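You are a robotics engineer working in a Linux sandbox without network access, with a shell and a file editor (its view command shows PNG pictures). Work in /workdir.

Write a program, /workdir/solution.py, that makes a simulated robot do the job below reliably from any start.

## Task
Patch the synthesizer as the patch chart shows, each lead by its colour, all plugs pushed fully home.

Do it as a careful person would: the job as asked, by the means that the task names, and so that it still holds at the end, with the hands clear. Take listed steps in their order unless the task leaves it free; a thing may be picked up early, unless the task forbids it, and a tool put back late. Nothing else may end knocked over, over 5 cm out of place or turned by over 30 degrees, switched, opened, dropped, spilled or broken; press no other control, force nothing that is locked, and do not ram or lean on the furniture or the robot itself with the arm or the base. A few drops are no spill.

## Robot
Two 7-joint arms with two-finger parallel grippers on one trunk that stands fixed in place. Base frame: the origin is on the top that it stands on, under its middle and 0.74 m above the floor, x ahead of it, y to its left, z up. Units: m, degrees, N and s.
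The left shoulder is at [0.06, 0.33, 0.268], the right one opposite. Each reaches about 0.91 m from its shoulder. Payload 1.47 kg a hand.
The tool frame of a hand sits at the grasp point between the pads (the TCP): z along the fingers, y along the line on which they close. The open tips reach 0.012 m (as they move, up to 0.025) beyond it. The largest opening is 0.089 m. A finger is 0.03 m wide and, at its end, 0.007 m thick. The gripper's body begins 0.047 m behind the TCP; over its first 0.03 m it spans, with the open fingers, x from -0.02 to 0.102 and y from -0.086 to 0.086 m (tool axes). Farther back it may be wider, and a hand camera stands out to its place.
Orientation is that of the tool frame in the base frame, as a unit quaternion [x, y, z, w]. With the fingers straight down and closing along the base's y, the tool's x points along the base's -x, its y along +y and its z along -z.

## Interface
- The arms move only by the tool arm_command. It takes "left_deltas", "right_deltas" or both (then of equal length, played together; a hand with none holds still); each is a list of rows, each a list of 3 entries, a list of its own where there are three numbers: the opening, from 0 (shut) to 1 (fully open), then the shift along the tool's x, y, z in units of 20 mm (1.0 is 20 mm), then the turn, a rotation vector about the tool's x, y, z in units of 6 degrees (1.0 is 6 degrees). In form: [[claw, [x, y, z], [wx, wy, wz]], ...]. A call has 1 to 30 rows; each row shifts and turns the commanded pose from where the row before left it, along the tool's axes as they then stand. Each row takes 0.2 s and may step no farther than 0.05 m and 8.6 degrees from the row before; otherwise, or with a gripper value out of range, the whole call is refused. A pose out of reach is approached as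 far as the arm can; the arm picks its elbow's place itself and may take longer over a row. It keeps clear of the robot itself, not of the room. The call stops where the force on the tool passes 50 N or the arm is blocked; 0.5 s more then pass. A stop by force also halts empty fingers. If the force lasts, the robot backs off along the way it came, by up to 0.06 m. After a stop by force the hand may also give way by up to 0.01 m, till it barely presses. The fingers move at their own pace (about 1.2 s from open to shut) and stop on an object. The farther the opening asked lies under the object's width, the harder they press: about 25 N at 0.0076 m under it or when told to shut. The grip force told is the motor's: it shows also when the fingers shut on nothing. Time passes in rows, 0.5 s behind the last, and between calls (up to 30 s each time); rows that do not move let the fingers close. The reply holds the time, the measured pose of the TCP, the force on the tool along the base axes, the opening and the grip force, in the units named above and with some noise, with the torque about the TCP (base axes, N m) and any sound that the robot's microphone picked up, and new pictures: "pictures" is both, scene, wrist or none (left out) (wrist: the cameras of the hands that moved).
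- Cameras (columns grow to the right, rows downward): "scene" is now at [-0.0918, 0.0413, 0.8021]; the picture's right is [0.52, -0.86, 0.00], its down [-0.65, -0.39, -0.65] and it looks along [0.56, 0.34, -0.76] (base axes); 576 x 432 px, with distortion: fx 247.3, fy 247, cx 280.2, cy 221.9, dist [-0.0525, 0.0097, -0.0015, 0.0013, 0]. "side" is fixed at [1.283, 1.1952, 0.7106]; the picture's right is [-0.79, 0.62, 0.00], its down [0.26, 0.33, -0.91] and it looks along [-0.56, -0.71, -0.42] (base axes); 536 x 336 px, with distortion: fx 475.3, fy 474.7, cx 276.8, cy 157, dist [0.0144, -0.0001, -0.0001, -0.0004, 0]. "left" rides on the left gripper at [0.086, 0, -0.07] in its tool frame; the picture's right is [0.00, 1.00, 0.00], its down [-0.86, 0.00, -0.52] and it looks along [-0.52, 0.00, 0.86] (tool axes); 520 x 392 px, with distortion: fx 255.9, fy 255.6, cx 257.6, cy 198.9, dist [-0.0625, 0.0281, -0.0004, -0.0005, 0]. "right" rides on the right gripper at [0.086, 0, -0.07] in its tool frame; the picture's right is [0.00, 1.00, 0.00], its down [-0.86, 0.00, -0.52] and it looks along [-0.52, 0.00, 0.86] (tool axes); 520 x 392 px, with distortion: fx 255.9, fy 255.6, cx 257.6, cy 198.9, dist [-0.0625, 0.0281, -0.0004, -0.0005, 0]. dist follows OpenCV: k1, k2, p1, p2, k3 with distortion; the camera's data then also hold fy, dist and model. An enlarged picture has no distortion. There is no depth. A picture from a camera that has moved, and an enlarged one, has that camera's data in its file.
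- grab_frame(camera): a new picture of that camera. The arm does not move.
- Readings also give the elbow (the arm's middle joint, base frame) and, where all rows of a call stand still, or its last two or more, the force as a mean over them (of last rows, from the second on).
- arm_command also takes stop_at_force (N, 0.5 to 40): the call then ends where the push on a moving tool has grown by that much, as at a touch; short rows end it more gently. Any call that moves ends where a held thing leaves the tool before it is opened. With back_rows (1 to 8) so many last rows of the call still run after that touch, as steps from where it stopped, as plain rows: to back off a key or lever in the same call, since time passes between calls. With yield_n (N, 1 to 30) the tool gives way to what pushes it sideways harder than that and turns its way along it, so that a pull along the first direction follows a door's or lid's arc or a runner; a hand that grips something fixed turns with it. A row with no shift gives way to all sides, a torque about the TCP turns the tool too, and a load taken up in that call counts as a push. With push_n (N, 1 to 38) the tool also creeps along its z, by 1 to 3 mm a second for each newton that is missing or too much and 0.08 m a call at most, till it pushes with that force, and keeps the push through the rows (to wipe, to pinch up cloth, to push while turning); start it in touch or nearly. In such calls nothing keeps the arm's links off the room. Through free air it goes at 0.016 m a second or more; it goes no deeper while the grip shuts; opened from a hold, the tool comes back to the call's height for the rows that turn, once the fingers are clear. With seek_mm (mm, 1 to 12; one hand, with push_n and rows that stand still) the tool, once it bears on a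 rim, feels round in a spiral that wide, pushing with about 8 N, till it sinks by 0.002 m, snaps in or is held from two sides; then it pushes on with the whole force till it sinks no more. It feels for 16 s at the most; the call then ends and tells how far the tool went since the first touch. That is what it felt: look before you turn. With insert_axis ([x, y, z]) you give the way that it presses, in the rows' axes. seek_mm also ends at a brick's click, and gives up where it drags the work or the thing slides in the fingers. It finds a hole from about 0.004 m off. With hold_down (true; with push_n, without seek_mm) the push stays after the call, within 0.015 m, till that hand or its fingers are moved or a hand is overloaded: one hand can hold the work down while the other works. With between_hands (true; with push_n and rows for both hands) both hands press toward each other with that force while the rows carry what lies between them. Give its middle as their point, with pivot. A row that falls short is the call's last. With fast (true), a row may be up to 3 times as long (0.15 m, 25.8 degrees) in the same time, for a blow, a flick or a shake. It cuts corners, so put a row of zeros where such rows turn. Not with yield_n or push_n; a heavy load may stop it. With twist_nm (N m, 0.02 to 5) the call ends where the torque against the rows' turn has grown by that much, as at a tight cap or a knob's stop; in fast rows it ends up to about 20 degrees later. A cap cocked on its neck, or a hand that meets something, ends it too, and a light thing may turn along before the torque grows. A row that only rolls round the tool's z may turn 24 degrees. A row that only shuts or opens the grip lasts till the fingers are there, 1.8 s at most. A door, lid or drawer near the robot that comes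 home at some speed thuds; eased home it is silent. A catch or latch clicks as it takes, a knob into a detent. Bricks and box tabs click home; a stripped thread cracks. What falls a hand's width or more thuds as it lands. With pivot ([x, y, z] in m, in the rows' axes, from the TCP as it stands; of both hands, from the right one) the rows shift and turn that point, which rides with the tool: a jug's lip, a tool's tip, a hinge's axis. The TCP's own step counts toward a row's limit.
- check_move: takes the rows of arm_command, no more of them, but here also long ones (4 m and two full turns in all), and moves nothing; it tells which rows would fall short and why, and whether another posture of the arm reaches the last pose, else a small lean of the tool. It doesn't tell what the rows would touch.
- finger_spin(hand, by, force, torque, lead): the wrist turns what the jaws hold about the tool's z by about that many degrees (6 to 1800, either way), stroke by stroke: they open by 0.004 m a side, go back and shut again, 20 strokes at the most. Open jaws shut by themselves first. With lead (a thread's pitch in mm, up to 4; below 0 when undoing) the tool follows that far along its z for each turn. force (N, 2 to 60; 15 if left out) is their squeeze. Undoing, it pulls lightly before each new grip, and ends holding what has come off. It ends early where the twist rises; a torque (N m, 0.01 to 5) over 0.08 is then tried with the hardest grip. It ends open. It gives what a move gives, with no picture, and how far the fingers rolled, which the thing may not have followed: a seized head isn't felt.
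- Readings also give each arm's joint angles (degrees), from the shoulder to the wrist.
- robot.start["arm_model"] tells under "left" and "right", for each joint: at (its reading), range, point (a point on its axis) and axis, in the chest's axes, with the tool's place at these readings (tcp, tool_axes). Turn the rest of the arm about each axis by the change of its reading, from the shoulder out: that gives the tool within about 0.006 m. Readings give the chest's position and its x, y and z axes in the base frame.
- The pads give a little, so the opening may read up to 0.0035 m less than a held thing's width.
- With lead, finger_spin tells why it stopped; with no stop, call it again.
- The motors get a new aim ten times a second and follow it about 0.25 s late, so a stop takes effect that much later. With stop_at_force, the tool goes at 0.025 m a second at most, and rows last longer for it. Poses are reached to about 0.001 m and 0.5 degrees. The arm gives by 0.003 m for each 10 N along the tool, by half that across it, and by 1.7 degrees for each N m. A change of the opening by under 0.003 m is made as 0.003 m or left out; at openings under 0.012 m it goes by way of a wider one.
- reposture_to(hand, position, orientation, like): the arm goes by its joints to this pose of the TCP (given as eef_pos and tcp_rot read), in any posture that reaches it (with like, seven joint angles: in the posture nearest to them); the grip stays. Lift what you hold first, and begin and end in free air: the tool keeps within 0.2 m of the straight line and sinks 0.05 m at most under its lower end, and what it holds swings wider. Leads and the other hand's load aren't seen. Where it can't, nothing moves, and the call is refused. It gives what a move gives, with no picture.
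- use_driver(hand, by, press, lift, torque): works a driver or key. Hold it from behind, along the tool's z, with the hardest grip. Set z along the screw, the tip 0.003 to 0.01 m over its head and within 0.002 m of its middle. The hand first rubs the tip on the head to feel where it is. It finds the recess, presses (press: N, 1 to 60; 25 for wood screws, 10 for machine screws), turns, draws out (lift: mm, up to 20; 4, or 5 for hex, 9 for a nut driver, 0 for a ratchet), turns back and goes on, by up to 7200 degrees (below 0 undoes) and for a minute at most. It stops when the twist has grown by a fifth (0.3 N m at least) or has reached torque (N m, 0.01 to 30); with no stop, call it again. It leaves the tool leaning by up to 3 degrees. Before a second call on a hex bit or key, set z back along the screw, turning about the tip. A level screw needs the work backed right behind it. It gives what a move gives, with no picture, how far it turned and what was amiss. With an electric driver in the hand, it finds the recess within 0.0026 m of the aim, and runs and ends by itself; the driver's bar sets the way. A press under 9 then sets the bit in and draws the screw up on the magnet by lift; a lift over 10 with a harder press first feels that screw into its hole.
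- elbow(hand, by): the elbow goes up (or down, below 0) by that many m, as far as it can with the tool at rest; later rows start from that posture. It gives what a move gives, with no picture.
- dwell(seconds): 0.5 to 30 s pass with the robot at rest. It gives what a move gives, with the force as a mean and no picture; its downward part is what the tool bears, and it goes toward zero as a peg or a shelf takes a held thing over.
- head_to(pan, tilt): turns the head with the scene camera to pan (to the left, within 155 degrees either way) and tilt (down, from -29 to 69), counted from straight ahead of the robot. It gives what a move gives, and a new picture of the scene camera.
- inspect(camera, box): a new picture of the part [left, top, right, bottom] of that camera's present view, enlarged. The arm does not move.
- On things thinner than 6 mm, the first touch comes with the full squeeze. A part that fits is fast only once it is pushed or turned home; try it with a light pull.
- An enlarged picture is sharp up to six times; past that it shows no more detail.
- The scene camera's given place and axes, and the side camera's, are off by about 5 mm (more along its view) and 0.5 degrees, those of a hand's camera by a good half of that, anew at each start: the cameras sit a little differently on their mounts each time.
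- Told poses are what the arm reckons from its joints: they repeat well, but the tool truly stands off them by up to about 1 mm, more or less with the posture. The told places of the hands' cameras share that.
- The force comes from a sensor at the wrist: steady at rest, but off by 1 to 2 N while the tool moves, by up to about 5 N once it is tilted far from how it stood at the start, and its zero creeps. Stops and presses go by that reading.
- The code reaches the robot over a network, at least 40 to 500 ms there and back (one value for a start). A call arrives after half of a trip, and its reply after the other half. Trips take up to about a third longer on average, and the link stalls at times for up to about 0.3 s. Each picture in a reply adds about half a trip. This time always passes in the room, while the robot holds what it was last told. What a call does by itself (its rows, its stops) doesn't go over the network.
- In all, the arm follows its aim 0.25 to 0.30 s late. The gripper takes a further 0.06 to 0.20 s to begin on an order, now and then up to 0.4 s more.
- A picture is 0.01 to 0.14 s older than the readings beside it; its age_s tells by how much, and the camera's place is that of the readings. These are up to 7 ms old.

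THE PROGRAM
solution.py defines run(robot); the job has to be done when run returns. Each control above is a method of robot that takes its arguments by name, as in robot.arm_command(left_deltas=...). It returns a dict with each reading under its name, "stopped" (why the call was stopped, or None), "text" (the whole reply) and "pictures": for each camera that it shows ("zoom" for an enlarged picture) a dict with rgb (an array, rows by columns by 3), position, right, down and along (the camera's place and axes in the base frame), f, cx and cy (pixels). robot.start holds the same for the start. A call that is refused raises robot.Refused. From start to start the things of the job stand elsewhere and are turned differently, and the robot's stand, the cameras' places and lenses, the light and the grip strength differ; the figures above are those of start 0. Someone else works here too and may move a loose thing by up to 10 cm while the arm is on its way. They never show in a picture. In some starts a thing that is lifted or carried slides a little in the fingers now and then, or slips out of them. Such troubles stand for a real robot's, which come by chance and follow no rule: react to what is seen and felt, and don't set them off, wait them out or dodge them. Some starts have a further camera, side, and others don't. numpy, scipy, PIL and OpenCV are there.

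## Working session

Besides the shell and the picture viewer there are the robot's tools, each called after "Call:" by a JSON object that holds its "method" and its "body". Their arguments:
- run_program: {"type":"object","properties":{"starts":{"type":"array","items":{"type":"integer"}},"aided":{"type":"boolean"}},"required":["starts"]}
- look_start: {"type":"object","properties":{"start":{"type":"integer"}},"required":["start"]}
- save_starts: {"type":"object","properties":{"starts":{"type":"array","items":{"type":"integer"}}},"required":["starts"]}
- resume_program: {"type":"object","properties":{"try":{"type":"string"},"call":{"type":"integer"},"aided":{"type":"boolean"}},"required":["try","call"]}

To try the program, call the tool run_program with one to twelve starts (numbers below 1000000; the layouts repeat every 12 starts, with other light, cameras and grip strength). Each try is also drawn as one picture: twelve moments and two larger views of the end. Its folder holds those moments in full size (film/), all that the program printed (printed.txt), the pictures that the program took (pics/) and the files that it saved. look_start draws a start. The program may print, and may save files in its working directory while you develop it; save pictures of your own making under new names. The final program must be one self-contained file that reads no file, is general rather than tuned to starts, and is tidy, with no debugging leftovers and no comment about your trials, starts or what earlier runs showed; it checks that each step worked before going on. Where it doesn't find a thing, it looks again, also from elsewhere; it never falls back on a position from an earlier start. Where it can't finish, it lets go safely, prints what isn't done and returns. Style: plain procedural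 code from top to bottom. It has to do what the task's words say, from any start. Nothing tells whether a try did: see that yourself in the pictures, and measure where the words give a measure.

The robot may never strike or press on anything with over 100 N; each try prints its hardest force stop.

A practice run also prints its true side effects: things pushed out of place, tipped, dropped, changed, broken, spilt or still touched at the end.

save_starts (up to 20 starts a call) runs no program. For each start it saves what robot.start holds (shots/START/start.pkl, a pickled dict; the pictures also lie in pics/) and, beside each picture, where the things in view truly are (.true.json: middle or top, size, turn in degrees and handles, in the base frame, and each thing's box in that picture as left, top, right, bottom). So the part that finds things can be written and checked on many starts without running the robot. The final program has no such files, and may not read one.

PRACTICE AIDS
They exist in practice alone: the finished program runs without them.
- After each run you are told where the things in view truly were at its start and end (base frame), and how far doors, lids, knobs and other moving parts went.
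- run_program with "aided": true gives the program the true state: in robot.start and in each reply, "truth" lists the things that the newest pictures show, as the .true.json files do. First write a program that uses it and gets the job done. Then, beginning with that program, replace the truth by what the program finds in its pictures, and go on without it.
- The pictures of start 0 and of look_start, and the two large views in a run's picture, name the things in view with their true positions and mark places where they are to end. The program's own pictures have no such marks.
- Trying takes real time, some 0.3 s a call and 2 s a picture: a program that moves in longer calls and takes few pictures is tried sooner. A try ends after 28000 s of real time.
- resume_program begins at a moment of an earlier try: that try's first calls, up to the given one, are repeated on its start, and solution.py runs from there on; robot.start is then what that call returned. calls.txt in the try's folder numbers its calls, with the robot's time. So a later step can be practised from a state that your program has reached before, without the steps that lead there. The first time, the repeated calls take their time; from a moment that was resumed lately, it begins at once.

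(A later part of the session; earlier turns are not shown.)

```bash
cd /workdir; cat src/d_cam.py src/e_chart.py src/f_panel.py src/g_plugs.py
```

```text
# ---------------------------------------------------------------- cameras

def mounted(camera, view):
    """A view with its camera's place put right."""
    return dict(view, position=np.array(view["position"]) + optics(view)[2].T @ S["offset"][camera])


def photo(camera):
    return mounted(camera, call("grab_frame", camera=camera)["pictures"][camera])


def enlarged(camera, box):
    return mounted(camera, call("inspect", camera=camera, box=[int(v) for v in box])["pictures"]["zoom"])


def close_up(camera, view, points, margin=10):
    """An enlarged picture of what a camera's present view shows round some places."""
    height, width = view["rgb"].shape[:2]
    pixels = project(view, np.array(points))
    low, high = pixels.min(axis=0) - margin, pixels.max(axis=0) + margin
    size = np.array([width, height]) * np.clip(((high - low) / [width, height]).max(), 1 / 6, 1)
    corner = np.clip((low + high - size) / 2, 0, [width, height] - size)
    return enlarged(camera, np.r_[corner, corner + size])


def from_tool(view, p, R):
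    """A view with its camera given in a tool's frame."""
    return dict(view, position=(view["position"] - p) @ R, **{name: view[name] @ R for name in ("right", "down", "along")})


def optics(view):
    matrix = np.array([[view["f"], 0, view["cx"]], [0, view.get("fy", view["f"]), view["cy"]], [0, 0, 1.0]])
    axes = np.array([view["right"], view["down"], view["along"]], float)
    return matrix, np.array(view.get("dist", np.zeros(5)), float), axes


def project(view, points):
    """The pixels of places; those behind or far beside the camera fall outside the picture."""
    matrix, (k1, k2, p1, p2, k3), axes = optics(view)
    seen = (points - view["position"]) @ axes.T
    depth = np.maximum(seen[..., 2], 1e-4)
    x, y = np.clip(seen[..., 0] / depth, -2, 2), np.clip(seen[..., 1] / depth, -2, 2)
    r = x * x + y * y
    gain = 1 + r * (k1 + r * (k2 + r * k3))
    u = x * gain + 2 * p1 * x * y + p2 * (r + 2 * x * x)
    v = y * gain + p1 * (r + 2 * y * y) + 2 * p2 * x * y
    return np.stack([u * matrix[0, 0] + matrix[0, 2], v * matrix[1, 1] + matrix[1, 2]], axis=-1)


def rays(view, pixels):
    matrix, dist, axes = optics(view)
    flat = cv2.undistortPoints(np.array(pixels, float).reshape(-1, 1, 2), matrix, dist).reshape(-1, 2)
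    ways = np.c_[flat, np.ones(len(flat))] @ axes
    return ways / np.linalg.norm(ways, axis=1, keepdims=True)


def at_height(view, pixels, height):
    ways = rays(view, pixels)
    return view["position"] + ways * ((height - view["position"][2]) / ways[:, 2:])


def sample(view, image, points, outside=0):
    """The values of an image of a view at a two-dimensional array of places."""
    pixels = project(view, points).astype(np.float32)
    return cv2.remap(image, pixels[..., 0], pixels[..., 1], cv2.INTER_LINEAR,
                     borderMode=cv2.BORDER_CONSTANT, borderValue=outside)


def grid(origin, across, along, us, vs):
    return origin + np.asarray(us)[None, :, None] * across + np.asarray(vs)[:, None, None] * along


def grey(view):
    return cv2.cvtColor(view["rgb"], cv2.COLOR_RGB2GRAY).astype(np.float32)


def morph(image, how, width, height=None):
    if height is None:
        return cv2.morphologyEx(image, how, cv2.getStructuringElement(cv2.MORPH_ELLIPSE, (width, width)))
    return cv2.morphologyEx(image, how, np.ones((height, width), np.uint8))


def outlines(mask):
    found = cv2.findContours(mask.astype(np.uint8), cv2.RETR_EXTERNAL, cv2.CHAIN_APPROX_NONE)[0]
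    return sorted(found, key=cv2.contourArea, reverse=True)


# ---------------------------------------------------------------- colours and the chart

def purity(view, colour):
    """How strongly each pixel shows a colour, counted from the least that will do."""
    if "smooth" not in view:
        view["smooth"] = cv2.GaussianBlur(view["rgb"].astype(np.float32), (0, 0), 0.8)
        view["hue"], view["saturation"], view["value"] = cv2.split(cv2.cvtColor(view["smooth"], cv2.COLOR_RGB2HSV))
    low, high, strong, weak, least = COLOURS[colour]
    share = (view["smooth"][..., strong] - view["smooth"][..., weak]) / (view["value"] + 12.0)
    return np.where((view["hue"] - low) % 360 < high - low, share, 0) - np.float32(least)


def richness(view, colour):
    """A measure of a colour that, unlike its purity, mixes evenly along an edge."""
    if colour not in view:
        _, _, strong, weak, least = COLOURS[colour]
        rgb = view["rgb"].astype(np.float32)
        view[colour] = cv2.GaussianBlur(rgb[..., strong] * (1 - 0.6 * least) - rgb[..., weak], (0, 0), 1.0)
    return view[colour]


def patches(view, mask, height, thinnest, thickest):
    """The places, at a height, in the core of each part of a mask whose half width lies in a range."""
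    rows, columns = mask.shape
    corners = rays(view, [[0, 0], [columns, 0], [0, rows], [columns, rows]])
    dip = cv2.resize(np.float32(-corners[:, 2] / (corners @ view["along"])).reshape(2, 2), (256, 256))
    dip = cv2.resize(dip[64:192, 64:192], (columns, rows))
    pixel = (view["position"][2] - height) / np.maximum(dip, 0.05) / view["f"]
    thickness = cv2.distanceTransform(mask.astype(np.uint8), cv2.DIST_L2, 5) * pixel
    found = []
    for core in outlines(thickness > thinnest)[:20]:
        inside = cv2.drawContours(np.zeros(mask.shape, np.uint8), [core], -1, 1, -1)
        if thickness[inside > 0].max() < thickest:
            found.append(at_height(view, np.argwhere(inside)[:, ::-1], height))
    return found


def chart_dots(view):
    """The colour and place of each dot on the chart's dark drawing of the panel."""
    pale = view["rgb"].min(axis=2).astype(np.float32)
    white = np.percentile(pale, 97)
    ring = np.array([level(a) * [0.016, 0.012, 0.0] for a in range(0, 360, 20)])
    dots = []
    for colour in COLOURS:
        for core in patches(view, purity(view, colour) > 0, DOT_HEIGHT, 0.003, 0.009):
            place = core.mean(axis=0)
            around = (place + ring)[None]
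            if np.mean(sample(view, view["value"], around, 255) < 0.5 * white) > 0.45:
                dots.append((colour, place))
    return dots


def best_line(places, width):
    """Which places lie on the line that passes most of them, and its middle and its direction to the left."""
    lines = [np.abs(np.cross(places - a, unit(b - a))[:, 2]) < width
             for i, a in enumerate(places) for b in places[:i] if np.linalg.norm(b - a) > 0]
    chosen = max(lines, key=np.sum)
    middle = places[chosen].mean(axis=0)
    along = np.linalg.svd(places[chosen] - middle)[2][0]
    return chosen, middle, along * np.sign(along[1])


def read_chart(view):
    """The jacks of each colour, counted from 0 at the reader's left, and where the chart stands; or None."""
    dots = chart_dots(view)
    if len(dots) < 4:
        return None
    chosen, middle, along = best_line(np.array([place for _, place in dots]), 0.004)
    out = np.cross(along, UP)
    steps = np.arange(-0.4, 0.4, 0.001)
    pale = view["rgb"].min(axis=2).astype(np.float32)
    profile = sample(view, pale, grid(middle, along, out, steps, [0.0]))
    paper = steps[morph(profile, cv2.MORPH_OPEN, 5, 1)[0] > 0.5 * np.percentile(pale, 97)]
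    if not (paper < 0).any() or not (paper > 0).any():
        return None
    first, last = paper[paper < 0].max(), paper[paper > 0].min()
    middle = middle + along * (first + last) / 2
    pitch = (last - first) / (JACKS + 2 * CHART_MARGIN)
    chart = {}
    for (colour, place), on_line in zip(dots, chosen):
        number = (place - middle) @ along / pitch + (JACKS - 1) / 2
        if on_line and -0.5 < number < JACKS - 0.5:
            if abs(number - round(number)) > 0.3:
                return None
            chart.setdefault(colour, set()).add(int(round(number)))
    if set(chart) != set(COLOURS) or any(len(jacks) != 2 for jacks in chart.values()):
        return None
    top = middle - along * CHART_WIDTH / 2 + out * CHART_TOP[0] + UP * CHART_TOP[1]
    log("chart", last - first, top, [round(float((p - middle) @ along / pitch + 6.5), 2) for (_, p), c in zip(dots, chosen) if c])  #DEV
    return ({colour: sorted(jacks) for colour, jacks in chart.items()},
            (top, along * CHART_WIDTH, out * CHART_SLOPE[0] + UP * CHART_SLOPE[1]))


# ---------------------------------------------------------------- finding the synthesizer

def on_panel(along, out, height, panel=None):
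    """A place given from the first jack along the row, out from the panel and up from the table."""
    origin, yaw = panel or S["panel"]
    return origin + along * level(yaw + 90.0) + out * level(yaw) + height * UP


def from_panel(place):
    origin, yaw = S["panel"]
    return (place - origin) @ np.array([level(yaw + 90.0), level(yaw), UP]).T


def row_ends(panel):
    return on_panel(np.array([[0.0], [(JACKS - 1) * PITCH]]), 0.0, 0.0, panel)[:, :2]


def find_case(view):
    """The panel's place and yaw from the two rows of pale knobs on top of the case, or None."""
    cell, count = PITCH / 17, 620
    steps = (np.arange(count) - count / 2) * cell
    centre = np.array([0.42, 0.0, KNOB_HEIGHT])
    places = grid(centre, level(90.0), level(0.0), steps, steps)
    pale = sample(view, view["rgb"].min(axis=2).astype(np.float32), places, 255)
    bright = cv2.GaussianBlur(sample(view, view["rgb"].max(axis=2).astype(np.float32), places, 255), (0, 0), 1.0)
    ring = np.zeros((19, 19), np.float32)
    cv2.circle(ring, (9, 9), 8, 1.0, 2)
    around = cv2.filter2D(bright, -1, ring / ring.sum())
    knobs = np.clip(cv2.GaussianBlur(pale, (0, 0), 1.6) / (around + 12.0) - 1.0, 0.0, 0.5).astype(np.float32)
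    gap = round((KNOB_ROWS[0] - KNOB_ROWS[1]) / cell)
    best = (0.0,)
    for yaw in np.arange(-45.0, 45.1, 1.0):
        turned = cv2.warpAffine(knobs, cv2.getRotationMatrix2D((count / 2, count / 2), -yaw, 1.0), (count, count))
        pairs = turned[gap:] + turned[:-gap]
        score = sum(pairs[:, 17 * k:count - 17 * (JACKS - 1 - k)] for k in range(JACKS))
        out, along = np.unravel_index(np.argmax(score), score.shape)
        if score[out, along] > best[0]:
            rivals = score[out, max(along - 19, 0):along + 20].copy()
            rivals[max(min(along, 19) - 8, 0):min(along, 19) + 9] = 0.0
            best = (score[out, along], rivals.max(), yaw, steps[along], steps[out] - KNOB_ROWS[1])
    log("case", np.array(best))  #DEV
    if best[0] < 4.0 or best[0] - best[1] < 0.2:
        return None
    return on_panel(best[3], best[4], -KNOB_HEIGHT, (centre, best[2])), float(best[2])


def nut_picture(cell):
    """What the pale nut round a jack's dark hole looks like."""
    half = round(0.009 / cell)
    along, up = np.meshgrid(*[np.arange(-half, half + 1) * cell] * 2)
    radius = np.hypot(along, up)
    return cv2.GaussianBlur(np.float32((radius > 0.0039) & (radius < 0.0064)), (0, 0), 0.0005 / cell)


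def jack_sightings(view, panel):
    """The number and pixel of each empty jack that a view shows near where it is expected."""
    cell = 0.0003
    nut = nut_picture(cell)
    steps = np.arange(-80, 81) * cell
    image = grey(view)
    rows, columns = image.shape
    found = {}
    for jack in range(-1, JACKS + 1):
        expected = on_panel(jack * PITCH, 0.0, JACK_HEIGHT, panel)
        pixel = project(view, expected)
        if jack not in S["home"] and 0 < pixel[0] < columns and 0 < pixel[1] < rows:
            places = grid(expected, level(panel[1] + 90.0), UP, steps, steps)
            match = cv2.matchTemplate(sample(view, image, places), nut, cv2.TM_CCOEFF_NORMED)
            _, likeness, _, (column, line) = cv2.minMaxLoc(match)
            if likeness > 0.72:
                found[jack] = project(view, places[line + len(nut) // 2, column + len(nut) // 2])
    return found


def fit_panel(view, panel, doubt, fewest=1):
    """The panel's place and yaw from the jacks in a view and an earlier guess, good to some doubt; or None."""
    found = jack_sightings(view, panel)
    if len(found) < fewest:
        return None
    jacks, pixels = np.array(list(found)), np.array(list(found.values()))
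    pixel = np.linalg.norm(on_panel(jacks.mean() * PITCH, 0.0, JACK_HEIGHT, panel) - view["position"]) / view["f"]

    def misses(guess):
        places = on_panel(jacks[:, None] * PITCH, 0.0, JACK_HEIGHT, (guess[:3], guess[3]))
        return (project(view, places) - pixels) * pixel

    def cost(guess):
        moved = row_ends((guess[:3], guess[3])) - row_ends(panel)
        return np.r_[misses(guess).ravel() / 0.0003, moved.ravel() / doubt, guess[2] / (doubt / 3)]

    fitted = np.r_[panel[0], panel[1]]
    for loss in ("soft_l1", "cauchy"):
        fitted = least_squares(cost, fitted, loss=loss, x_scale=[0.001, 0.001, 0.001, 0.3]).x
    good = np.linalg.norm(misses(fitted), axis=1) < 0.001
    log("panel", fitted, [(int(j), *np.round(m * 1e3, 1).tolist()) for j, m in zip(jacks, misses(fitted))])  #DEV
    if good.sum() < max(fewest, 0.5 * len(found)) or abs(fitted[2]) > 0.009:
        return None
    miscount = int(JACKS in jacks[good]) - int(-1 in jacks[good]) if good.sum() > 3 else 0
    return fitted[:3] + miscount * PITCH * level(fitted[3] + 90.0), float(fitted[3])


# ---------------------------------------------------------------- finding plugs

def camera_offset(view, p, R):
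    """How far a hand's camera sits off its told place, in its own axes, from the open fingers' tips; or None."""
    cell = 0.00015
    wide, inner, depth = FINGER_CORNER
    across, along = np.meshgrid(np.arange(-40, 71) * cell, np.arange(-55, 26) * cell)
    finger = np.float32((along > 0) | (across > FINGER_THICKNESS) | (across < 0.54 * along))
    steps = np.arange(-150, 151) * cell
    image = np.minimum(grey(view), 0.6 * np.percentile(grey(view), 70))
    matrix, target = np.zeros((3, 3)), np.zeros(3)
    for side in (1.0, -1.0):
        corner = p + R @ [wide, side * inner, depth]
        places = grid(corner, side * R[:, 1], R[:, 2], steps, steps)
        _, likeness, _, (column, line) = cv2.minMaxLoc(
            cv2.matchTemplate(sample(view, image, places), finger, cv2.TM_CCOEFF_NORMED))
        log("finger", likeness)  #DEV
        if likeness < 0.74:
            return None
        way = unit(places[line + 55, column + 40] - view["position"])
        matrix += np.eye(3) - np.outer(way, way)
        target += (np.eye(3) - np.outer(way, way)) @ corner
    offset = optics(view)[2] @ (np.linalg.solve(matrix, target) - view["position"])
    return offset if np.linalg.norm(offset) < 0.015 else None


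def colour_edges(view, centre, axis, sides):
    """Places round a plug where its colour ends as seen from a camera, and the way out of the colour at each."""
    toward = view["position"] - centre
    side = unit(np.cross(axis, toward))
    near = np.cross(side, axis)
    arc = np.array([near * np.cos(angle) + side * np.sin(angle) for angle in np.linspace(-0.6, 0.6, 5)])
    behind = toward @ axis > 0
    length = np.linspace(-0.009, 0.009, 7)[:, None] * axis
    parts = [(arc * BARREL_RADIUS + axis * BARREL_ENDS[0], -axis),
             (arc * (SLEEVE_RADII[0] if behind else BARREL_RADIUS) + axis * BARREL_ENDS[1], axis),
             (arc[1:4] * (CABLE_RADIUS if behind else SLEEVE_RADII[1]) + axis * SLEEVE_END, -axis)]
    if sides:
        parts += [(length + side * BARREL_RADIUS, side), (length - side * BARREL_RADIUS, -side)]
    return (centre + np.vstack([places for places, _ in parts]),
            np.vstack([np.tile(way, (len(places), 1)) for places, way in parts]))


def trace_edges(view, colour, places, ways, reach):
    """The pixels where the colour falls off fastest near a plug's edges, their directions and that fall."""
    steps = np.linspace(-reach, reach, 41)
    size = np.linalg.norm(places[0] - view["position"]) / view["f"]
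    profiles = sample(view, richness(view, colour), places[:, None] + ways[:, None] * steps[:, None], np.nan)
    blur = max(size, 0.0002) / (steps[1] - steps[0])
    falls = np.nan_to_num(-gaussian_filter1d(profiles, blur, axis=1, order=1, mode="nearest")) * blur
    peaks = np.maximum(falls - 0.7 * falls.max(axis=1, keepdims=True), 0) + 1e-9
    peaks *= np.abs(steps - steps[falls.argmax(axis=1)][:, None]) <= 2 * blur * (steps[1] - steps[0])
    found = places + ways * (peaks @ steps / peaks.sum(axis=1))[:, None]
    pixels = project(view, found)
    outward = project(view, found + 0.001 * ways) - pixels
    return pixels, outward * size / (np.linalg.norm(outward, axis=1, keepdims=True) + 1e-9), falls.max(axis=1)


def fit_plug(plug, views, doubts, sides=True):
    """A plug's place and direction from its edges; the doubts are those of its given y, z, yaw and pitch."""
    def axis_of(guess):
        return level(guess[3]) * np.cos(np.radians(guess[4])) + UP * np.sin(np.radians(guess[4]))

    def misses(guess):
        drawn = [project(view, colour_edges(view, guess[:3], axis_of(guess), sides)[0]) for view in views]
        return ((np.vstack(drawn) - pixels) * ways).sum(axis=1)

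    def cost(guess):
        return np.r_[misses(guess) * clear / grain, (guess - first)[1:] / doubts]

    first = fitted = np.r_[plug["centre"], heading(plug["axis"]), np.degrees(np.arcsin(plug["axis"][2]))]
    grain = max(0.0002, 0.3 * np.linalg.norm(plug["centre"] - views[0]["position"]) / views[0]["f"])
    for reach in (0.005, 0.003, 0.0015):
        traced = [trace_edges(view, plug["colour"], *colour_edges(view, fitted[:3], axis_of(fitted), sides),
                              reach + grain) for view in views]
        pixels, ways, falls = [np.concatenate(part) for part in zip(*traced)]
        clear = falls > 1.5
        fitted = least_squares(cost, fitted, loss="soft_l1" if reach > 0.002 else "cauchy", max_nfev=12,
                               x_scale=[0.001, 0.001, 0.001, 3.0, 3.0]).x
    return dict(plug, centre=fitted[:3], axis=axis_of(fitted),
                misses=misses(fitted) * clear,  #DEV
                match=float(np.mean(clear & (np.abs(misses(fitted)) < 3 * grain))))


def plug_pattern(view, pure, centre, axes):
    """For each direction, how well a view shows a black sleeve and a cable that way and a bare pin the other."""
    def along(image, distances, aside=0.0):
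        sides = np.cross(UP, axes)[:, None] * aside
        return sample(view, image, centre + axes[:, None] * np.array(distances)[:, None] + sides, np.nan)

    beside = np.fmax(*[along(view["value"], [0.019], aside)[:, 0] for aside in (-0.009, 0.009)])
    sleeve = along(view["value"], [0.017, 0.019, 0.021]).min(axis=1) / (beside + 1.0)
    pin = along(view["saturation"], [-0.021, -0.026, -0.031, -0.036]).mean(axis=1)
    cable = np.max([along(pure, [0.028, 0.032], aside).max(axis=1) for aside in (-0.002, 0.0, 0.002)], axis=0)
    barrel = along(pure, [-0.008, 0.008]).min(axis=1)
    return np.nan_to_num(np.clip((0.9 - sleeve) / 0.45, 0, 1) + 0.5 * np.clip((0.55 - pin) / 0.25, 0, 1)
                         + 0.5 * np.clip(1.0 + cable / 0.12, 0, 1) + 0.5 * np.clip(1.0 + barrel / 0.12, 0, 1))


def behind_chart(view, place):
    corner, across, slope = S["chart"]
    a, b, share = np.linalg.solve(np.c_[across, slope, view["position"] - place], view["position"] - corner)
    return -0.03 < a < 1.03 and -0.03 < b < 1.03 and 0 < share < 1.1


def barrel_places(view, mask, height):
    """Places where a barrel's middle may be; a patch as large as two plugs that touch gives several."""
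    places = []
    for core in patches(view, morph(np.uint8(mask), cv2.MORPH_CLOSE, 3), height, 0.0042, 0.017):
        places.append(core.mean(axis=0))
        cells = np.unique(np.round(core[:, :2] / 0.003), axis=0) * 0.003
        if 30 < len(cells) < 110:
            places += list(np.c_[cells, np.full(len(cells), height)])
    return places


def plugs_in(view, colour, height):
    """The plugs of a colour that a view shows, if they lie at about that height; the clearest first."""
    pure = purity(view, colour)
    axes = np.array([level(yaw) for yaw in range(0, 360, 5)])
    rough = []
    for margin in (-0.05, 0.0, 0.05, 0.11):
        for centre in barrel_places(view, pure > margin, height):
            pattern = plug_pattern(view, pure, centre, axes)
            pattern = (pattern + np.roll(pattern, 1) + np.roll(pattern, -1)) / 3
            if pattern.max() > 1.8 and not behind_chart(view, centre):
                near = (pattern > pattern.max() - 0.15) & (axes @ axes[pattern.argmax()] > 0.8)
                rough.append({"colour": colour, "centre": centre, "axis": unit(axes[near].sum(axis=0)),
                              "likeness": pattern.max()})
    found = [fit_plug(plug, [view], (1.0, 0.0002, 5.0, 1.0)) for plug in distinct(rough)]
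    found = [dict(plug, likeness=plug["likeness"] + plug["match"]) for plug in found]
    return distinct([plug for plug in found if plug["likeness"] > 2.7])


def distinct(plugs):
    """The clearest sighting of each plug."""
    kept = []
    for plug in sorted(plugs, key=lambda plug: -plug["likeness"]):
        if all(np.linalg.norm(plug["centre"] - other["centre"]) > 0.011 for other in kept):
            kept.append(plug)
    return kept
```

```bash
cd /workdir; cat src/h_survey.py src/i_plan.py src/y_dev.py src/z_main.py
```

```text
# ---------------------------------------------------------------- looking round

def look_from(hand, place, yaw):
    swing(hand, leaning_posture(hand, np.array(place, float), yaw))
    return photo(hand)


def find_synthesizer(scene):
    return find_case(close_up("scene", scene, [[x, y, 0.0] for x in (0.3, 0.7) for y in (-0.4, 0.45)]))


def learn_chart():
    """Read the chart with a hand's camera, from other places if need be."""
    for hand, aside, tilt in (("left", 0.14, 22.0), ("right", 0.14, 22.0), ("left", 0.10, 28.0), ("right", 0.18, 16.0)):
        go(hand, (0.364, aside * SIDE[hand], 0.447), tool_down(0.0, tilt))
        view = photo(hand)
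        dots = np.array([place for _, place in chart_dots(view)])
        reading = None
        if len(dots) > 3:
            _, middle, along = best_line(dots, 0.004)
            reading = read_chart(close_up(hand, view, [middle + 0.26 * along, middle - 0.26 * along]))
        park(hand)
        if reading:
            S["jacks"], S["chart"] = reading
            return
    raise Setback("the chart could not be read")


def learn_camera(hand):
    """Find how a hand's camera sits from its open fingers, held over the bare table."""
    set_grip(hand, FULL_OPENING)
    for x, y in ((0.64, 0.36), (0.60, 0.48), (0.52, 0.60)):
        go(hand, (x, y * SIDE[hand], 0.16), tool_down(0.0))
        offset = camera_offset(enlarged(hand, [90, 135, 430, 391]), *pose(hand))
        log("offset", hand, offset)  #DEV
        if offset is not None:
            S["offset"][hand] = S["offset"][hand] + offset
            return


def learn_panel():
    """Find the synthesizer from afar, then its jacks from close by, and set the scene camera right by them."""
    for pan, tilt in ((0.0, 58.0), (8.0, 54.0), (-8.0, 62.0)):
        for hand in HANDS:
            park(hand)
        scene = call("head_to", pan=pan, tilt=tilt)["pictures"]["scene"]
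        rough = find_synthesizer(scene)
        if rough is None:
            continue
        for hand in HANDS:
            view = look_from(hand, on_panel(0.22 + 0.1 * SIDE[hand], 0.12, 0.2, rough), rough[1])
            park(hand)
            for out in (0.0, 0.012, -0.012, 0.024, -0.024):
                panel = fit_panel(view, (on_panel(0.0, out, 0.0, rough), rough[1]), 0.02, 5)
                if panel is not None:
                    set_panel(fit_panel(view, panel, 0.02, 5) or panel)
                    shift = (row_ends(S["panel"]) - row_ends(rough)).mean(axis=0)
                    S["offset"]["scene"] = optics(scene)[2] @ np.r_[shift, 0.0]
                    S["case"] = rough[0] + np.r_[shift, 0.0], rough[1]
                    return
    raise Setback("the synthesizer's jacks were not found")


def set_panel(panel, doubt=0.002):
    S["panel"], S["doubt"] = (panel[0] * [1.0, 1.0, 0.0], panel[1]), doubt


def sight_panel(hand):
    """A view from a hand near the panel; the empty jacks in it tell anew where the panel is."""
    view = photo(hand)
    panel = fit_panel(view, S["panel"], S["doubt"])
    if panel is not None:
        set_panel(panel)
    return view


def follow_case(scene):
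    """Notice if the synthesizer has been moved."""
    case = find_synthesizer(scene)
    if case is not None:
        if np.abs(row_ends(case) - row_ends(S["case"])).max() > 0.007:
            log("SYNTH MOVED", case, S["case"])  #DEV
            set_panel(case, 0.006)
        S["case"] = case


def note_clutter(views):
    """The places in front of the panel where each colour lies."""
    along, out = level(S["panel"][1] + 90.0), level(S["panel"][1])
    places = grid(on_panel(0.0, 0.0, MAT_HEIGHT + 0.003), along, out,
                  np.arange(-0.12, 0.56, 0.002), np.arange(0.03, 0.22, 0.002))
    S["clutter"] = {colour: places[np.any([sample(view, purity(view, colour), places, -1) > 0 for view in views], axis=0)]
                    for colour in COLOURS}


def clutter(place, colour):
    """How much of the other leads lies round a place; a cable right under it counts about one."""
    others = np.vstack([places for name, places in S["clutter"].items() if name != colour])
    return float(np.exp(-((others - place)[:, :2] ** 2).sum(axis=1) / 0.025 ** 2).sum() / 45.0)


def is_loose(plug, view):
    """Whether a sighting lies on the table, and neither in a jack nor on the case."""
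    way = unit(plug["centre"] - view["position"])
    for jack, colour in S["home"].items():
        barrel = on_panel(jack * PITCH, -COLLAR, JACK_HEIGHT)
        if colour == plug["colour"] and np.linalg.norm(np.cross(barrel - view["position"], way)) < 0.016:
            return False
    along, out, _ = from_panel(plug["centre"])
    x, y, _ = plug["centre"]
    return 0.1 < x < 0.74 and abs(y) < 0.8 and not (-0.04 < along < JACKS * PITCH and -CASE_DEPTH < out < 0.0)


def loose_plugs(views, colour):
    return distinct([plug for view in views for plug in plugs_in(view, colour, np.mean(LYING_HEIGHTS))
                     if is_loose(plug, view)])[:len(open_jacks(colour))]


def open_jacks(colour):
    return [jack for jack in S["jacks"][colour] if jack not in S["home"]]


def survey():
    """With both arms out of the way, the loose plugs of each lead that is not patched yet."""
    for hand in HANDS:
        park(hand)
    scene = photo("scene")
    follow_case(scene)
    views = [close_up("scene", scene, [on_panel(along, out, 0.02) for along in span for out in (0.0, 0.24)])
             for span in ((-0.1, 0.25), (0.2, 0.55))]
    note_clutter(views)
    views += [photo(hand) for hand in HANDS]
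    loose = {colour: loose_plugs(views, colour) for colour in COLOURS if open_jacks(colour)}
    for colour, plugs in loose.items():  #DEV
        log("loose", colour, [(*np.round(from_panel(p["centre"])[:2], 3).tolist(), round(wrap(heading(p["axis"]) - S["panel"][1])), round(float(p["likeness"]), 1)) for p in plugs])  #DEV
    return loose


def search(colour):
    """Look for a lead's loose plugs with the hands' cameras, all over the table."""
    found = []
    for x, y, z, yaw in ((0.56, 0.08, 0.2, 0.0), (0.56, 0.24, 0.2, 0.0), (0.56, 0.42, 0.28, 0.0), (0.45, 0.6, 0.32, 60.0),
                         (0.33, 0.55, 0.3, 90.0), (0.4, 0.18, 0.3, 60.0)):
        for hand in HANDS:
            joints = leaning_posture(hand, np.array([x, y * SIDE[hand], z]), yaw * SIDE[hand])
            if joints is not None:
                swing(hand, joints)
                found = distinct(found + loose_plugs([photo(hand)], colour))
                park(hand)
            if any(plug["likeness"] > 3.1 and not tries(plug) for plug in found):
                return found
    return found


# ---------------------------------------------------------------- planning

def tries(plug, hand=None):
    """How often a plug has been gone for in vain where it lies now."""
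    return sum(colour == plug["colour"] and hand in (None, user) and np.linalg.norm(place - plug["centre"]) < 0.015
               for colour, user, place in S["tried"])


def next_lead(loose):
    """A lead that is begun; else a short and near one whose loop will cover no loose plugs."""
    def cost(colour):
        first, last = np.array(S["jacks"][colour]) * PITCH
        others = [from_panel(plug["centre"]) for name, plugs in loose.items() if name != colour for plug in plugs]
        covered = sum(first - 0.03 < along < last + 0.03 and 0.0 < out < 0.22 for along, out, _ in others)
        way = min([abs(from_panel(plug["centre"])[0] - (first + last) / 2) for plug in loose[colour]], default=1.0)
        vain = min([tries(plug) for plug in loose[colour]], default=1)
        return 10.0 * len(open_jacks(colour)) + 2.0 * covered + 5.0 * (last - first) + 2.5 * way + 4.0 * vain

    return min(loose, key=cost)


def grip_pose(plug, tilt=0.0):
    """Where the tool takes a lying plug, with the cable on the camera's side."""
    R = tool_down(heading(plug["axis"]), tilt)
    lowest = -(R @ [FINGER_CORNER[0], 0.0, FINGER_TIP])[2]
    return plug["centre"] + GRIP_BACK * plug["axis"] + (GRIP_DEPTH + lowest - FINGER_TIP) * UP, R


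def grip_posture(hand, plug, tilt=0.0):
    """A posture well above a plug, and a little aside, from which the hand can come down on it; or None."""
    p, R = grip_pose(plug, tilt)
    outward = (p - S["arms"][hand]["points"][0]) * [1.0, 1.0, 0.0]
    aside = R[:, 1] * np.sign(R[:, 1] @ outward) * np.sign(0.45 - np.linalg.norm(outward))
    return best_posture(hand, p + 0.035 * aside + 0.115 * UP, R, (p, R))


def level_pose(tip, yaw, roll=0.0):
    """The tool's pose that holds its plug, or one gripped as usual, level and with the tip at a place."""
    centre, axis = np.array([-GRIP_BACK, 0.0, GRIP_DEPTH]), np.array([1.0, 0.0, 0.0])
    if S["held"]:
        centre, axis = S["held"]["centre"], S["held"]["axis"]
    R = tool_down(yaw, 0.0, roll) @ turn([0.0, np.clip(np.degrees(np.arcsin(axis[2])), -20.0, 30.0), 0.0])
    return tip - R @ (centre + PIN_TIP * axis), R


def jack_pose(jack, roll, out):
    """The tool's pose that sets a plug's tip some way out from a jack."""
    return level_pose(on_panel(jack * PITCH, out, JACK_HEIGHT), S["panel"][1], roll)


def jack_posture(hand, jack):
    """The least roll with which a hand reaches a jack and its posture above that jack, or None."""
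    for roll in -SIDE[hand] * np.array([0.0, 10.0, 18.0]):
        p, R = jack_pose(jack, roll, 0.012)
        joints = best_posture(hand, np.r_[p[:2], CARRY_HEIGHT], R, (p, R))
        if joints is not None:
            return roll, joints
    return None


def brace_posture(hand, jack):
    """A pose behind the case, as nearly behind a jack as the arms allow, and the posture above it."""
    R = tool_down(S["panel"][1] - 90.0 * SIDE[hand], -35.0)
    folded = None
    for aside in SIDE[hand] * np.array([0.0, 0.03, -0.03, 0.06, -0.06, 0.1, 0.14]):
        along = np.clip(jack * PITCH + aside, 0.0, (JACKS - 1) * PITCH)
        p = on_panel(along + 0.02 * SIDE[hand], -CASE_DEPTH - 0.027, 0.08)
        joints = best_posture(hand, p + 0.11 * UP, R, (p, R), folding=False)
        if joints is not None and (folded is None or abs(aside) < 0.07):
            return p, R, joints
        joints = best_posture(hand, p + 0.11 * UP, R, (p, R))
        if joints is not None and folded is None:
            folded = p, R, joints
    return folded


def bend(plug, plugs):
    """To which side of a plug, along the row of jacks once it faces the panel, the rest of its lead lies."""
    for other in plugs:
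        if other is not plug:
            return float(np.sign(np.cross(plug["axis"], other["centre"] - plug["centre"])[2]))
    return 0.0


def choose_job(plugs):
    """Which hand takes which plug toward which jack, and along which way it lays the lead if that is needed."""
    jobs = []
    colour = plugs[0]["colour"]
    jacks = open_jacks(colour)
    for hand in HANDS:
        tilts = [next((tilt for tilt in (0.0, 15.0, 27.0) if grip_posture(hand, plug, tilt) is not None), None)
                 for plug in plugs]
        for jack in jacks if any(tilt is not None for tilt in tilts) else []:
            reach = jack_posture(hand, jack)
            spot = choose_spot(colour, hand, jack) if len(jacks) == 2 else (0.0, None)
            for plug, tilt in zip(plugs, tilts):
                if tilt is not None and spot is not None:
                    crossed = bend(plug, plugs) * (np.mean(jacks) - jack) < 0
                    cost = (3.0 * tries(plug, hand) + 2.0 * tries(plug) + clutter(plug["centre"], colour)
                            + 2.0 * max(3.3 - plug["likeness"], 0.0) - SIDE[hand] * plug["centre"][1] + 0.15 * tilt
                            + (0.05 * abs(reach[0]) if reach else 7.0) + 0.7 * crossed + spot[0])
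                    jobs.append((cost, {"hand": hand, "plug": plug, "tilt": tilt, "jack": jack, "way": spot[1]}))
    if not jobs:
        raise Setback(f"the {colour} plug is out of reach")
    return min(jobs, key=lambda job: job[0])[1]


def can_patch(plug, jack):
    return any(grip_posture(hand, plug) is not None and jack_posture(hand, jack) for hand in HANDS)


def choose_spot(colour, hand, jack):
    """How good the best place is to lay a lead's second plug while the first goes to a jack, and the way; or None."""
    other, yaw = sum(S["jacks"][colour]) - jack, S["panel"][1]
    spots = []
    for along in np.arange(-0.04, JACKS * PITCH + 0.01, 0.02):
        distance = jack * PITCH - along
        for out in (0.10, 0.13):
            if 0.09 < abs(distance) < 0.28:
                crowd = sum(clutter(on_panel(along + aside, out, 0.0), colour) for aside in (-0.03, 0.0, 0.03))
                crossed = distance * (jack - other) < 0
                spots.append((crowd + 4.0 * abs(abs(distance) - 0.22) + 0.6 * crossed, along, out, np.sign(distance)))
    for cost, along, out, toward in sorted(spots)[:12]:
        way = [on_panel(along + toward * onward, out - HANG_BEHIND, height) for onward, height in LAYING_WAY]
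        laid = {"centre": on_panel(along, out, LYING_HEIGHTS[1]), "axis": toward * level(yaw + 90.0)}
        if all(leaning_posture(hand, place, yaw, (0.0, 15.0)) is not None for place in way) and can_patch(laid, other):
            log("spot", colour, hand, jack, along, out, cost)  #DEV
            return cost, way
    return None


def log(*a):  #DEV
    with open("log.txt", "a") as f:  #DEV
        print("%6.1f" % S["now"]["time"], *[np.round(v, 4).tolist() if isinstance(v, (np.ndarray, float)) else v for v in a], file=f)  #DEV
def trace(control, arguments, reply):  #DEV
    S["calls"] = S.get("calls", 0) + 1  #DEV
    S["shots"] = S.get("shots", 0) + len(reply.get("pictures", {}))  #DEV
    notes = [l for l in reply.get("text", "").split("\n") if not l.startswith(("left_", "right_", "chest", "head pan", "time", "hardest", "taken")) and "joints allow" not in l]  #DEV
    if reply.get("truth") and "panel" in S and control == "grab_frame":  #DEV
        with open("truth.txt", "a") as f:  #DEV
            print(S["calls"], [(t["name"].split()[0], *t["centre"]) for t in reply["truth"] if "plug" in t["name"]], file=f)  #DEV
    hand = arguments.get("hand") or ("left" if "left_deltas" in arguments else "right" if "right_deltas" in arguments else None)  #DEV
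    if hand:  #DEV
        log("   #%d" % S["calls"], control[:3], hand[0].upper(), reply[hand + "_eef_pos"], [int(v) for v in reply[hand + "_joint angles"]], "F", reply[hand + "_contact_force"], reply[hand + "_grip_width"], reply["stopped"] or "", notes or "")  #DEV
    elif control != "check_move":  #DEV
        log("   #%d" % S["calls"], control, arguments.get("camera", ""), "pic", S["shots"] - 1)  #DEV
# ---------------------------------------------------------------- the job

def prepare():
    for hand in HANDS:
        park(hand)
    learn_chart()
    for hand in HANDS:
        learn_camera(hand)
    learn_panel()


def place_next_plug():
    loose = survey()
    colour = next_lead(loose)
    plugs = loose[colour]
    if all(tries(plug) > 1 for plug in plugs):
        plugs = search(colour)
    if not plugs:
        raise Setback(f"no {colour} plug is in sight")
    job = choose_job(plugs)
    hand, plug = job["hand"], job["plug"]
    log("JOB", colour, hand, job["jack"], job["tilt"], bend(plug, plugs), plug["centre"], job["way"] and from_panel(job["way"][0]))  #DEV
    S["tried"].append((colour, hand, plug["centre"]))
    pick_up(hand, plug, job["tilt"])
    if job["way"]:
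        hang_and_lay(hand, job["way"])
    else:
        carry(hand, np.r_[pose(hand)[0][:2], CARRY_HEIGHT], stop_at_force=7.0)
    patch(hand, job["jack"])
    S["tried"].pop()


def inspect_all():
    """Look at every plug once more and note those that are not in place."""
    for jack in sorted(S["home"]):
        hand = hover_over(jack)[0]
        set_grip(hand, GRIP_OPENING)
        proud = stands_out(hand, jack)
        if proud is None or proud > 0.003:
            S["unsure"].setdefault(jack, 0)


def free_hands():
    """Let go of everything safely and move both arms out of the way."""
    if S["held"]:
        hand = S["held"]["hand"]
        if holds_plug(hand) and S["held"]["jack"] is None:
            if from_panel(held_tip())[1] < 0.015 and pose(hand)[0][2] < 0.1 and abs(from_panel(held_tip())[1]) < 0.03:
                glide(hand, pose(hand)[0] + (0.02 + depth()) * level(S["panel"][1]), step=0.005)
            put_down(hand, pose(hand)[0])
        else:
            let_go(hand)
    if S["brace"]:
        unbrace()
    for hand in HANDS:
        park(hand)


def attempt(step, *arguments):
    """Carry out a step; after a setback, get the hands free again. Whether the step worked."""
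    try:
        step(*arguments)
        return True
    except (Setback, S["robot"].Refused) as setback:
        log("SETBACK", setback)  #DEV
        print("Setback:", setback)
    for _ in range(2):
        try:
            free_hands()
            break
        except (Setback, S["robot"].Refused):
            if S["held"]:
                let_go(S["held"]["hand"])
    return False


def run(robot):
    wake(robot)
    if not any(attempt(prepare) for _ in range(2)):
        print("Not done: no lead is patched.")
        return
    inspected = False
    for _ in range(40):
        doubtful = [jack for jack, presses in S["unsure"].items() if presses < 3]
        if doubtful:
            attempt(press_again, doubtful[0])
        elif any(open_jacks(colour) for colour in COLOURS):
            attempt(place_next_plug)
            inspected = False
        elif not inspected:
            inspected = attempt(inspect_all)
        else:
            break
    attempt(free_hands)
    photo("scene")  #DEV
    faults = [f"no {colour} plug is in jack {jack + 1}" for colour in COLOURS for jack in open_jacks(colour)]
    faults += [f"the plug in jack {jack + 1} may not be fully home" for jack in S["unsure"]]
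    print("Not done: " + "; ".join(faults) + "." if faults else "All leads are patched and every plug is home.")
```

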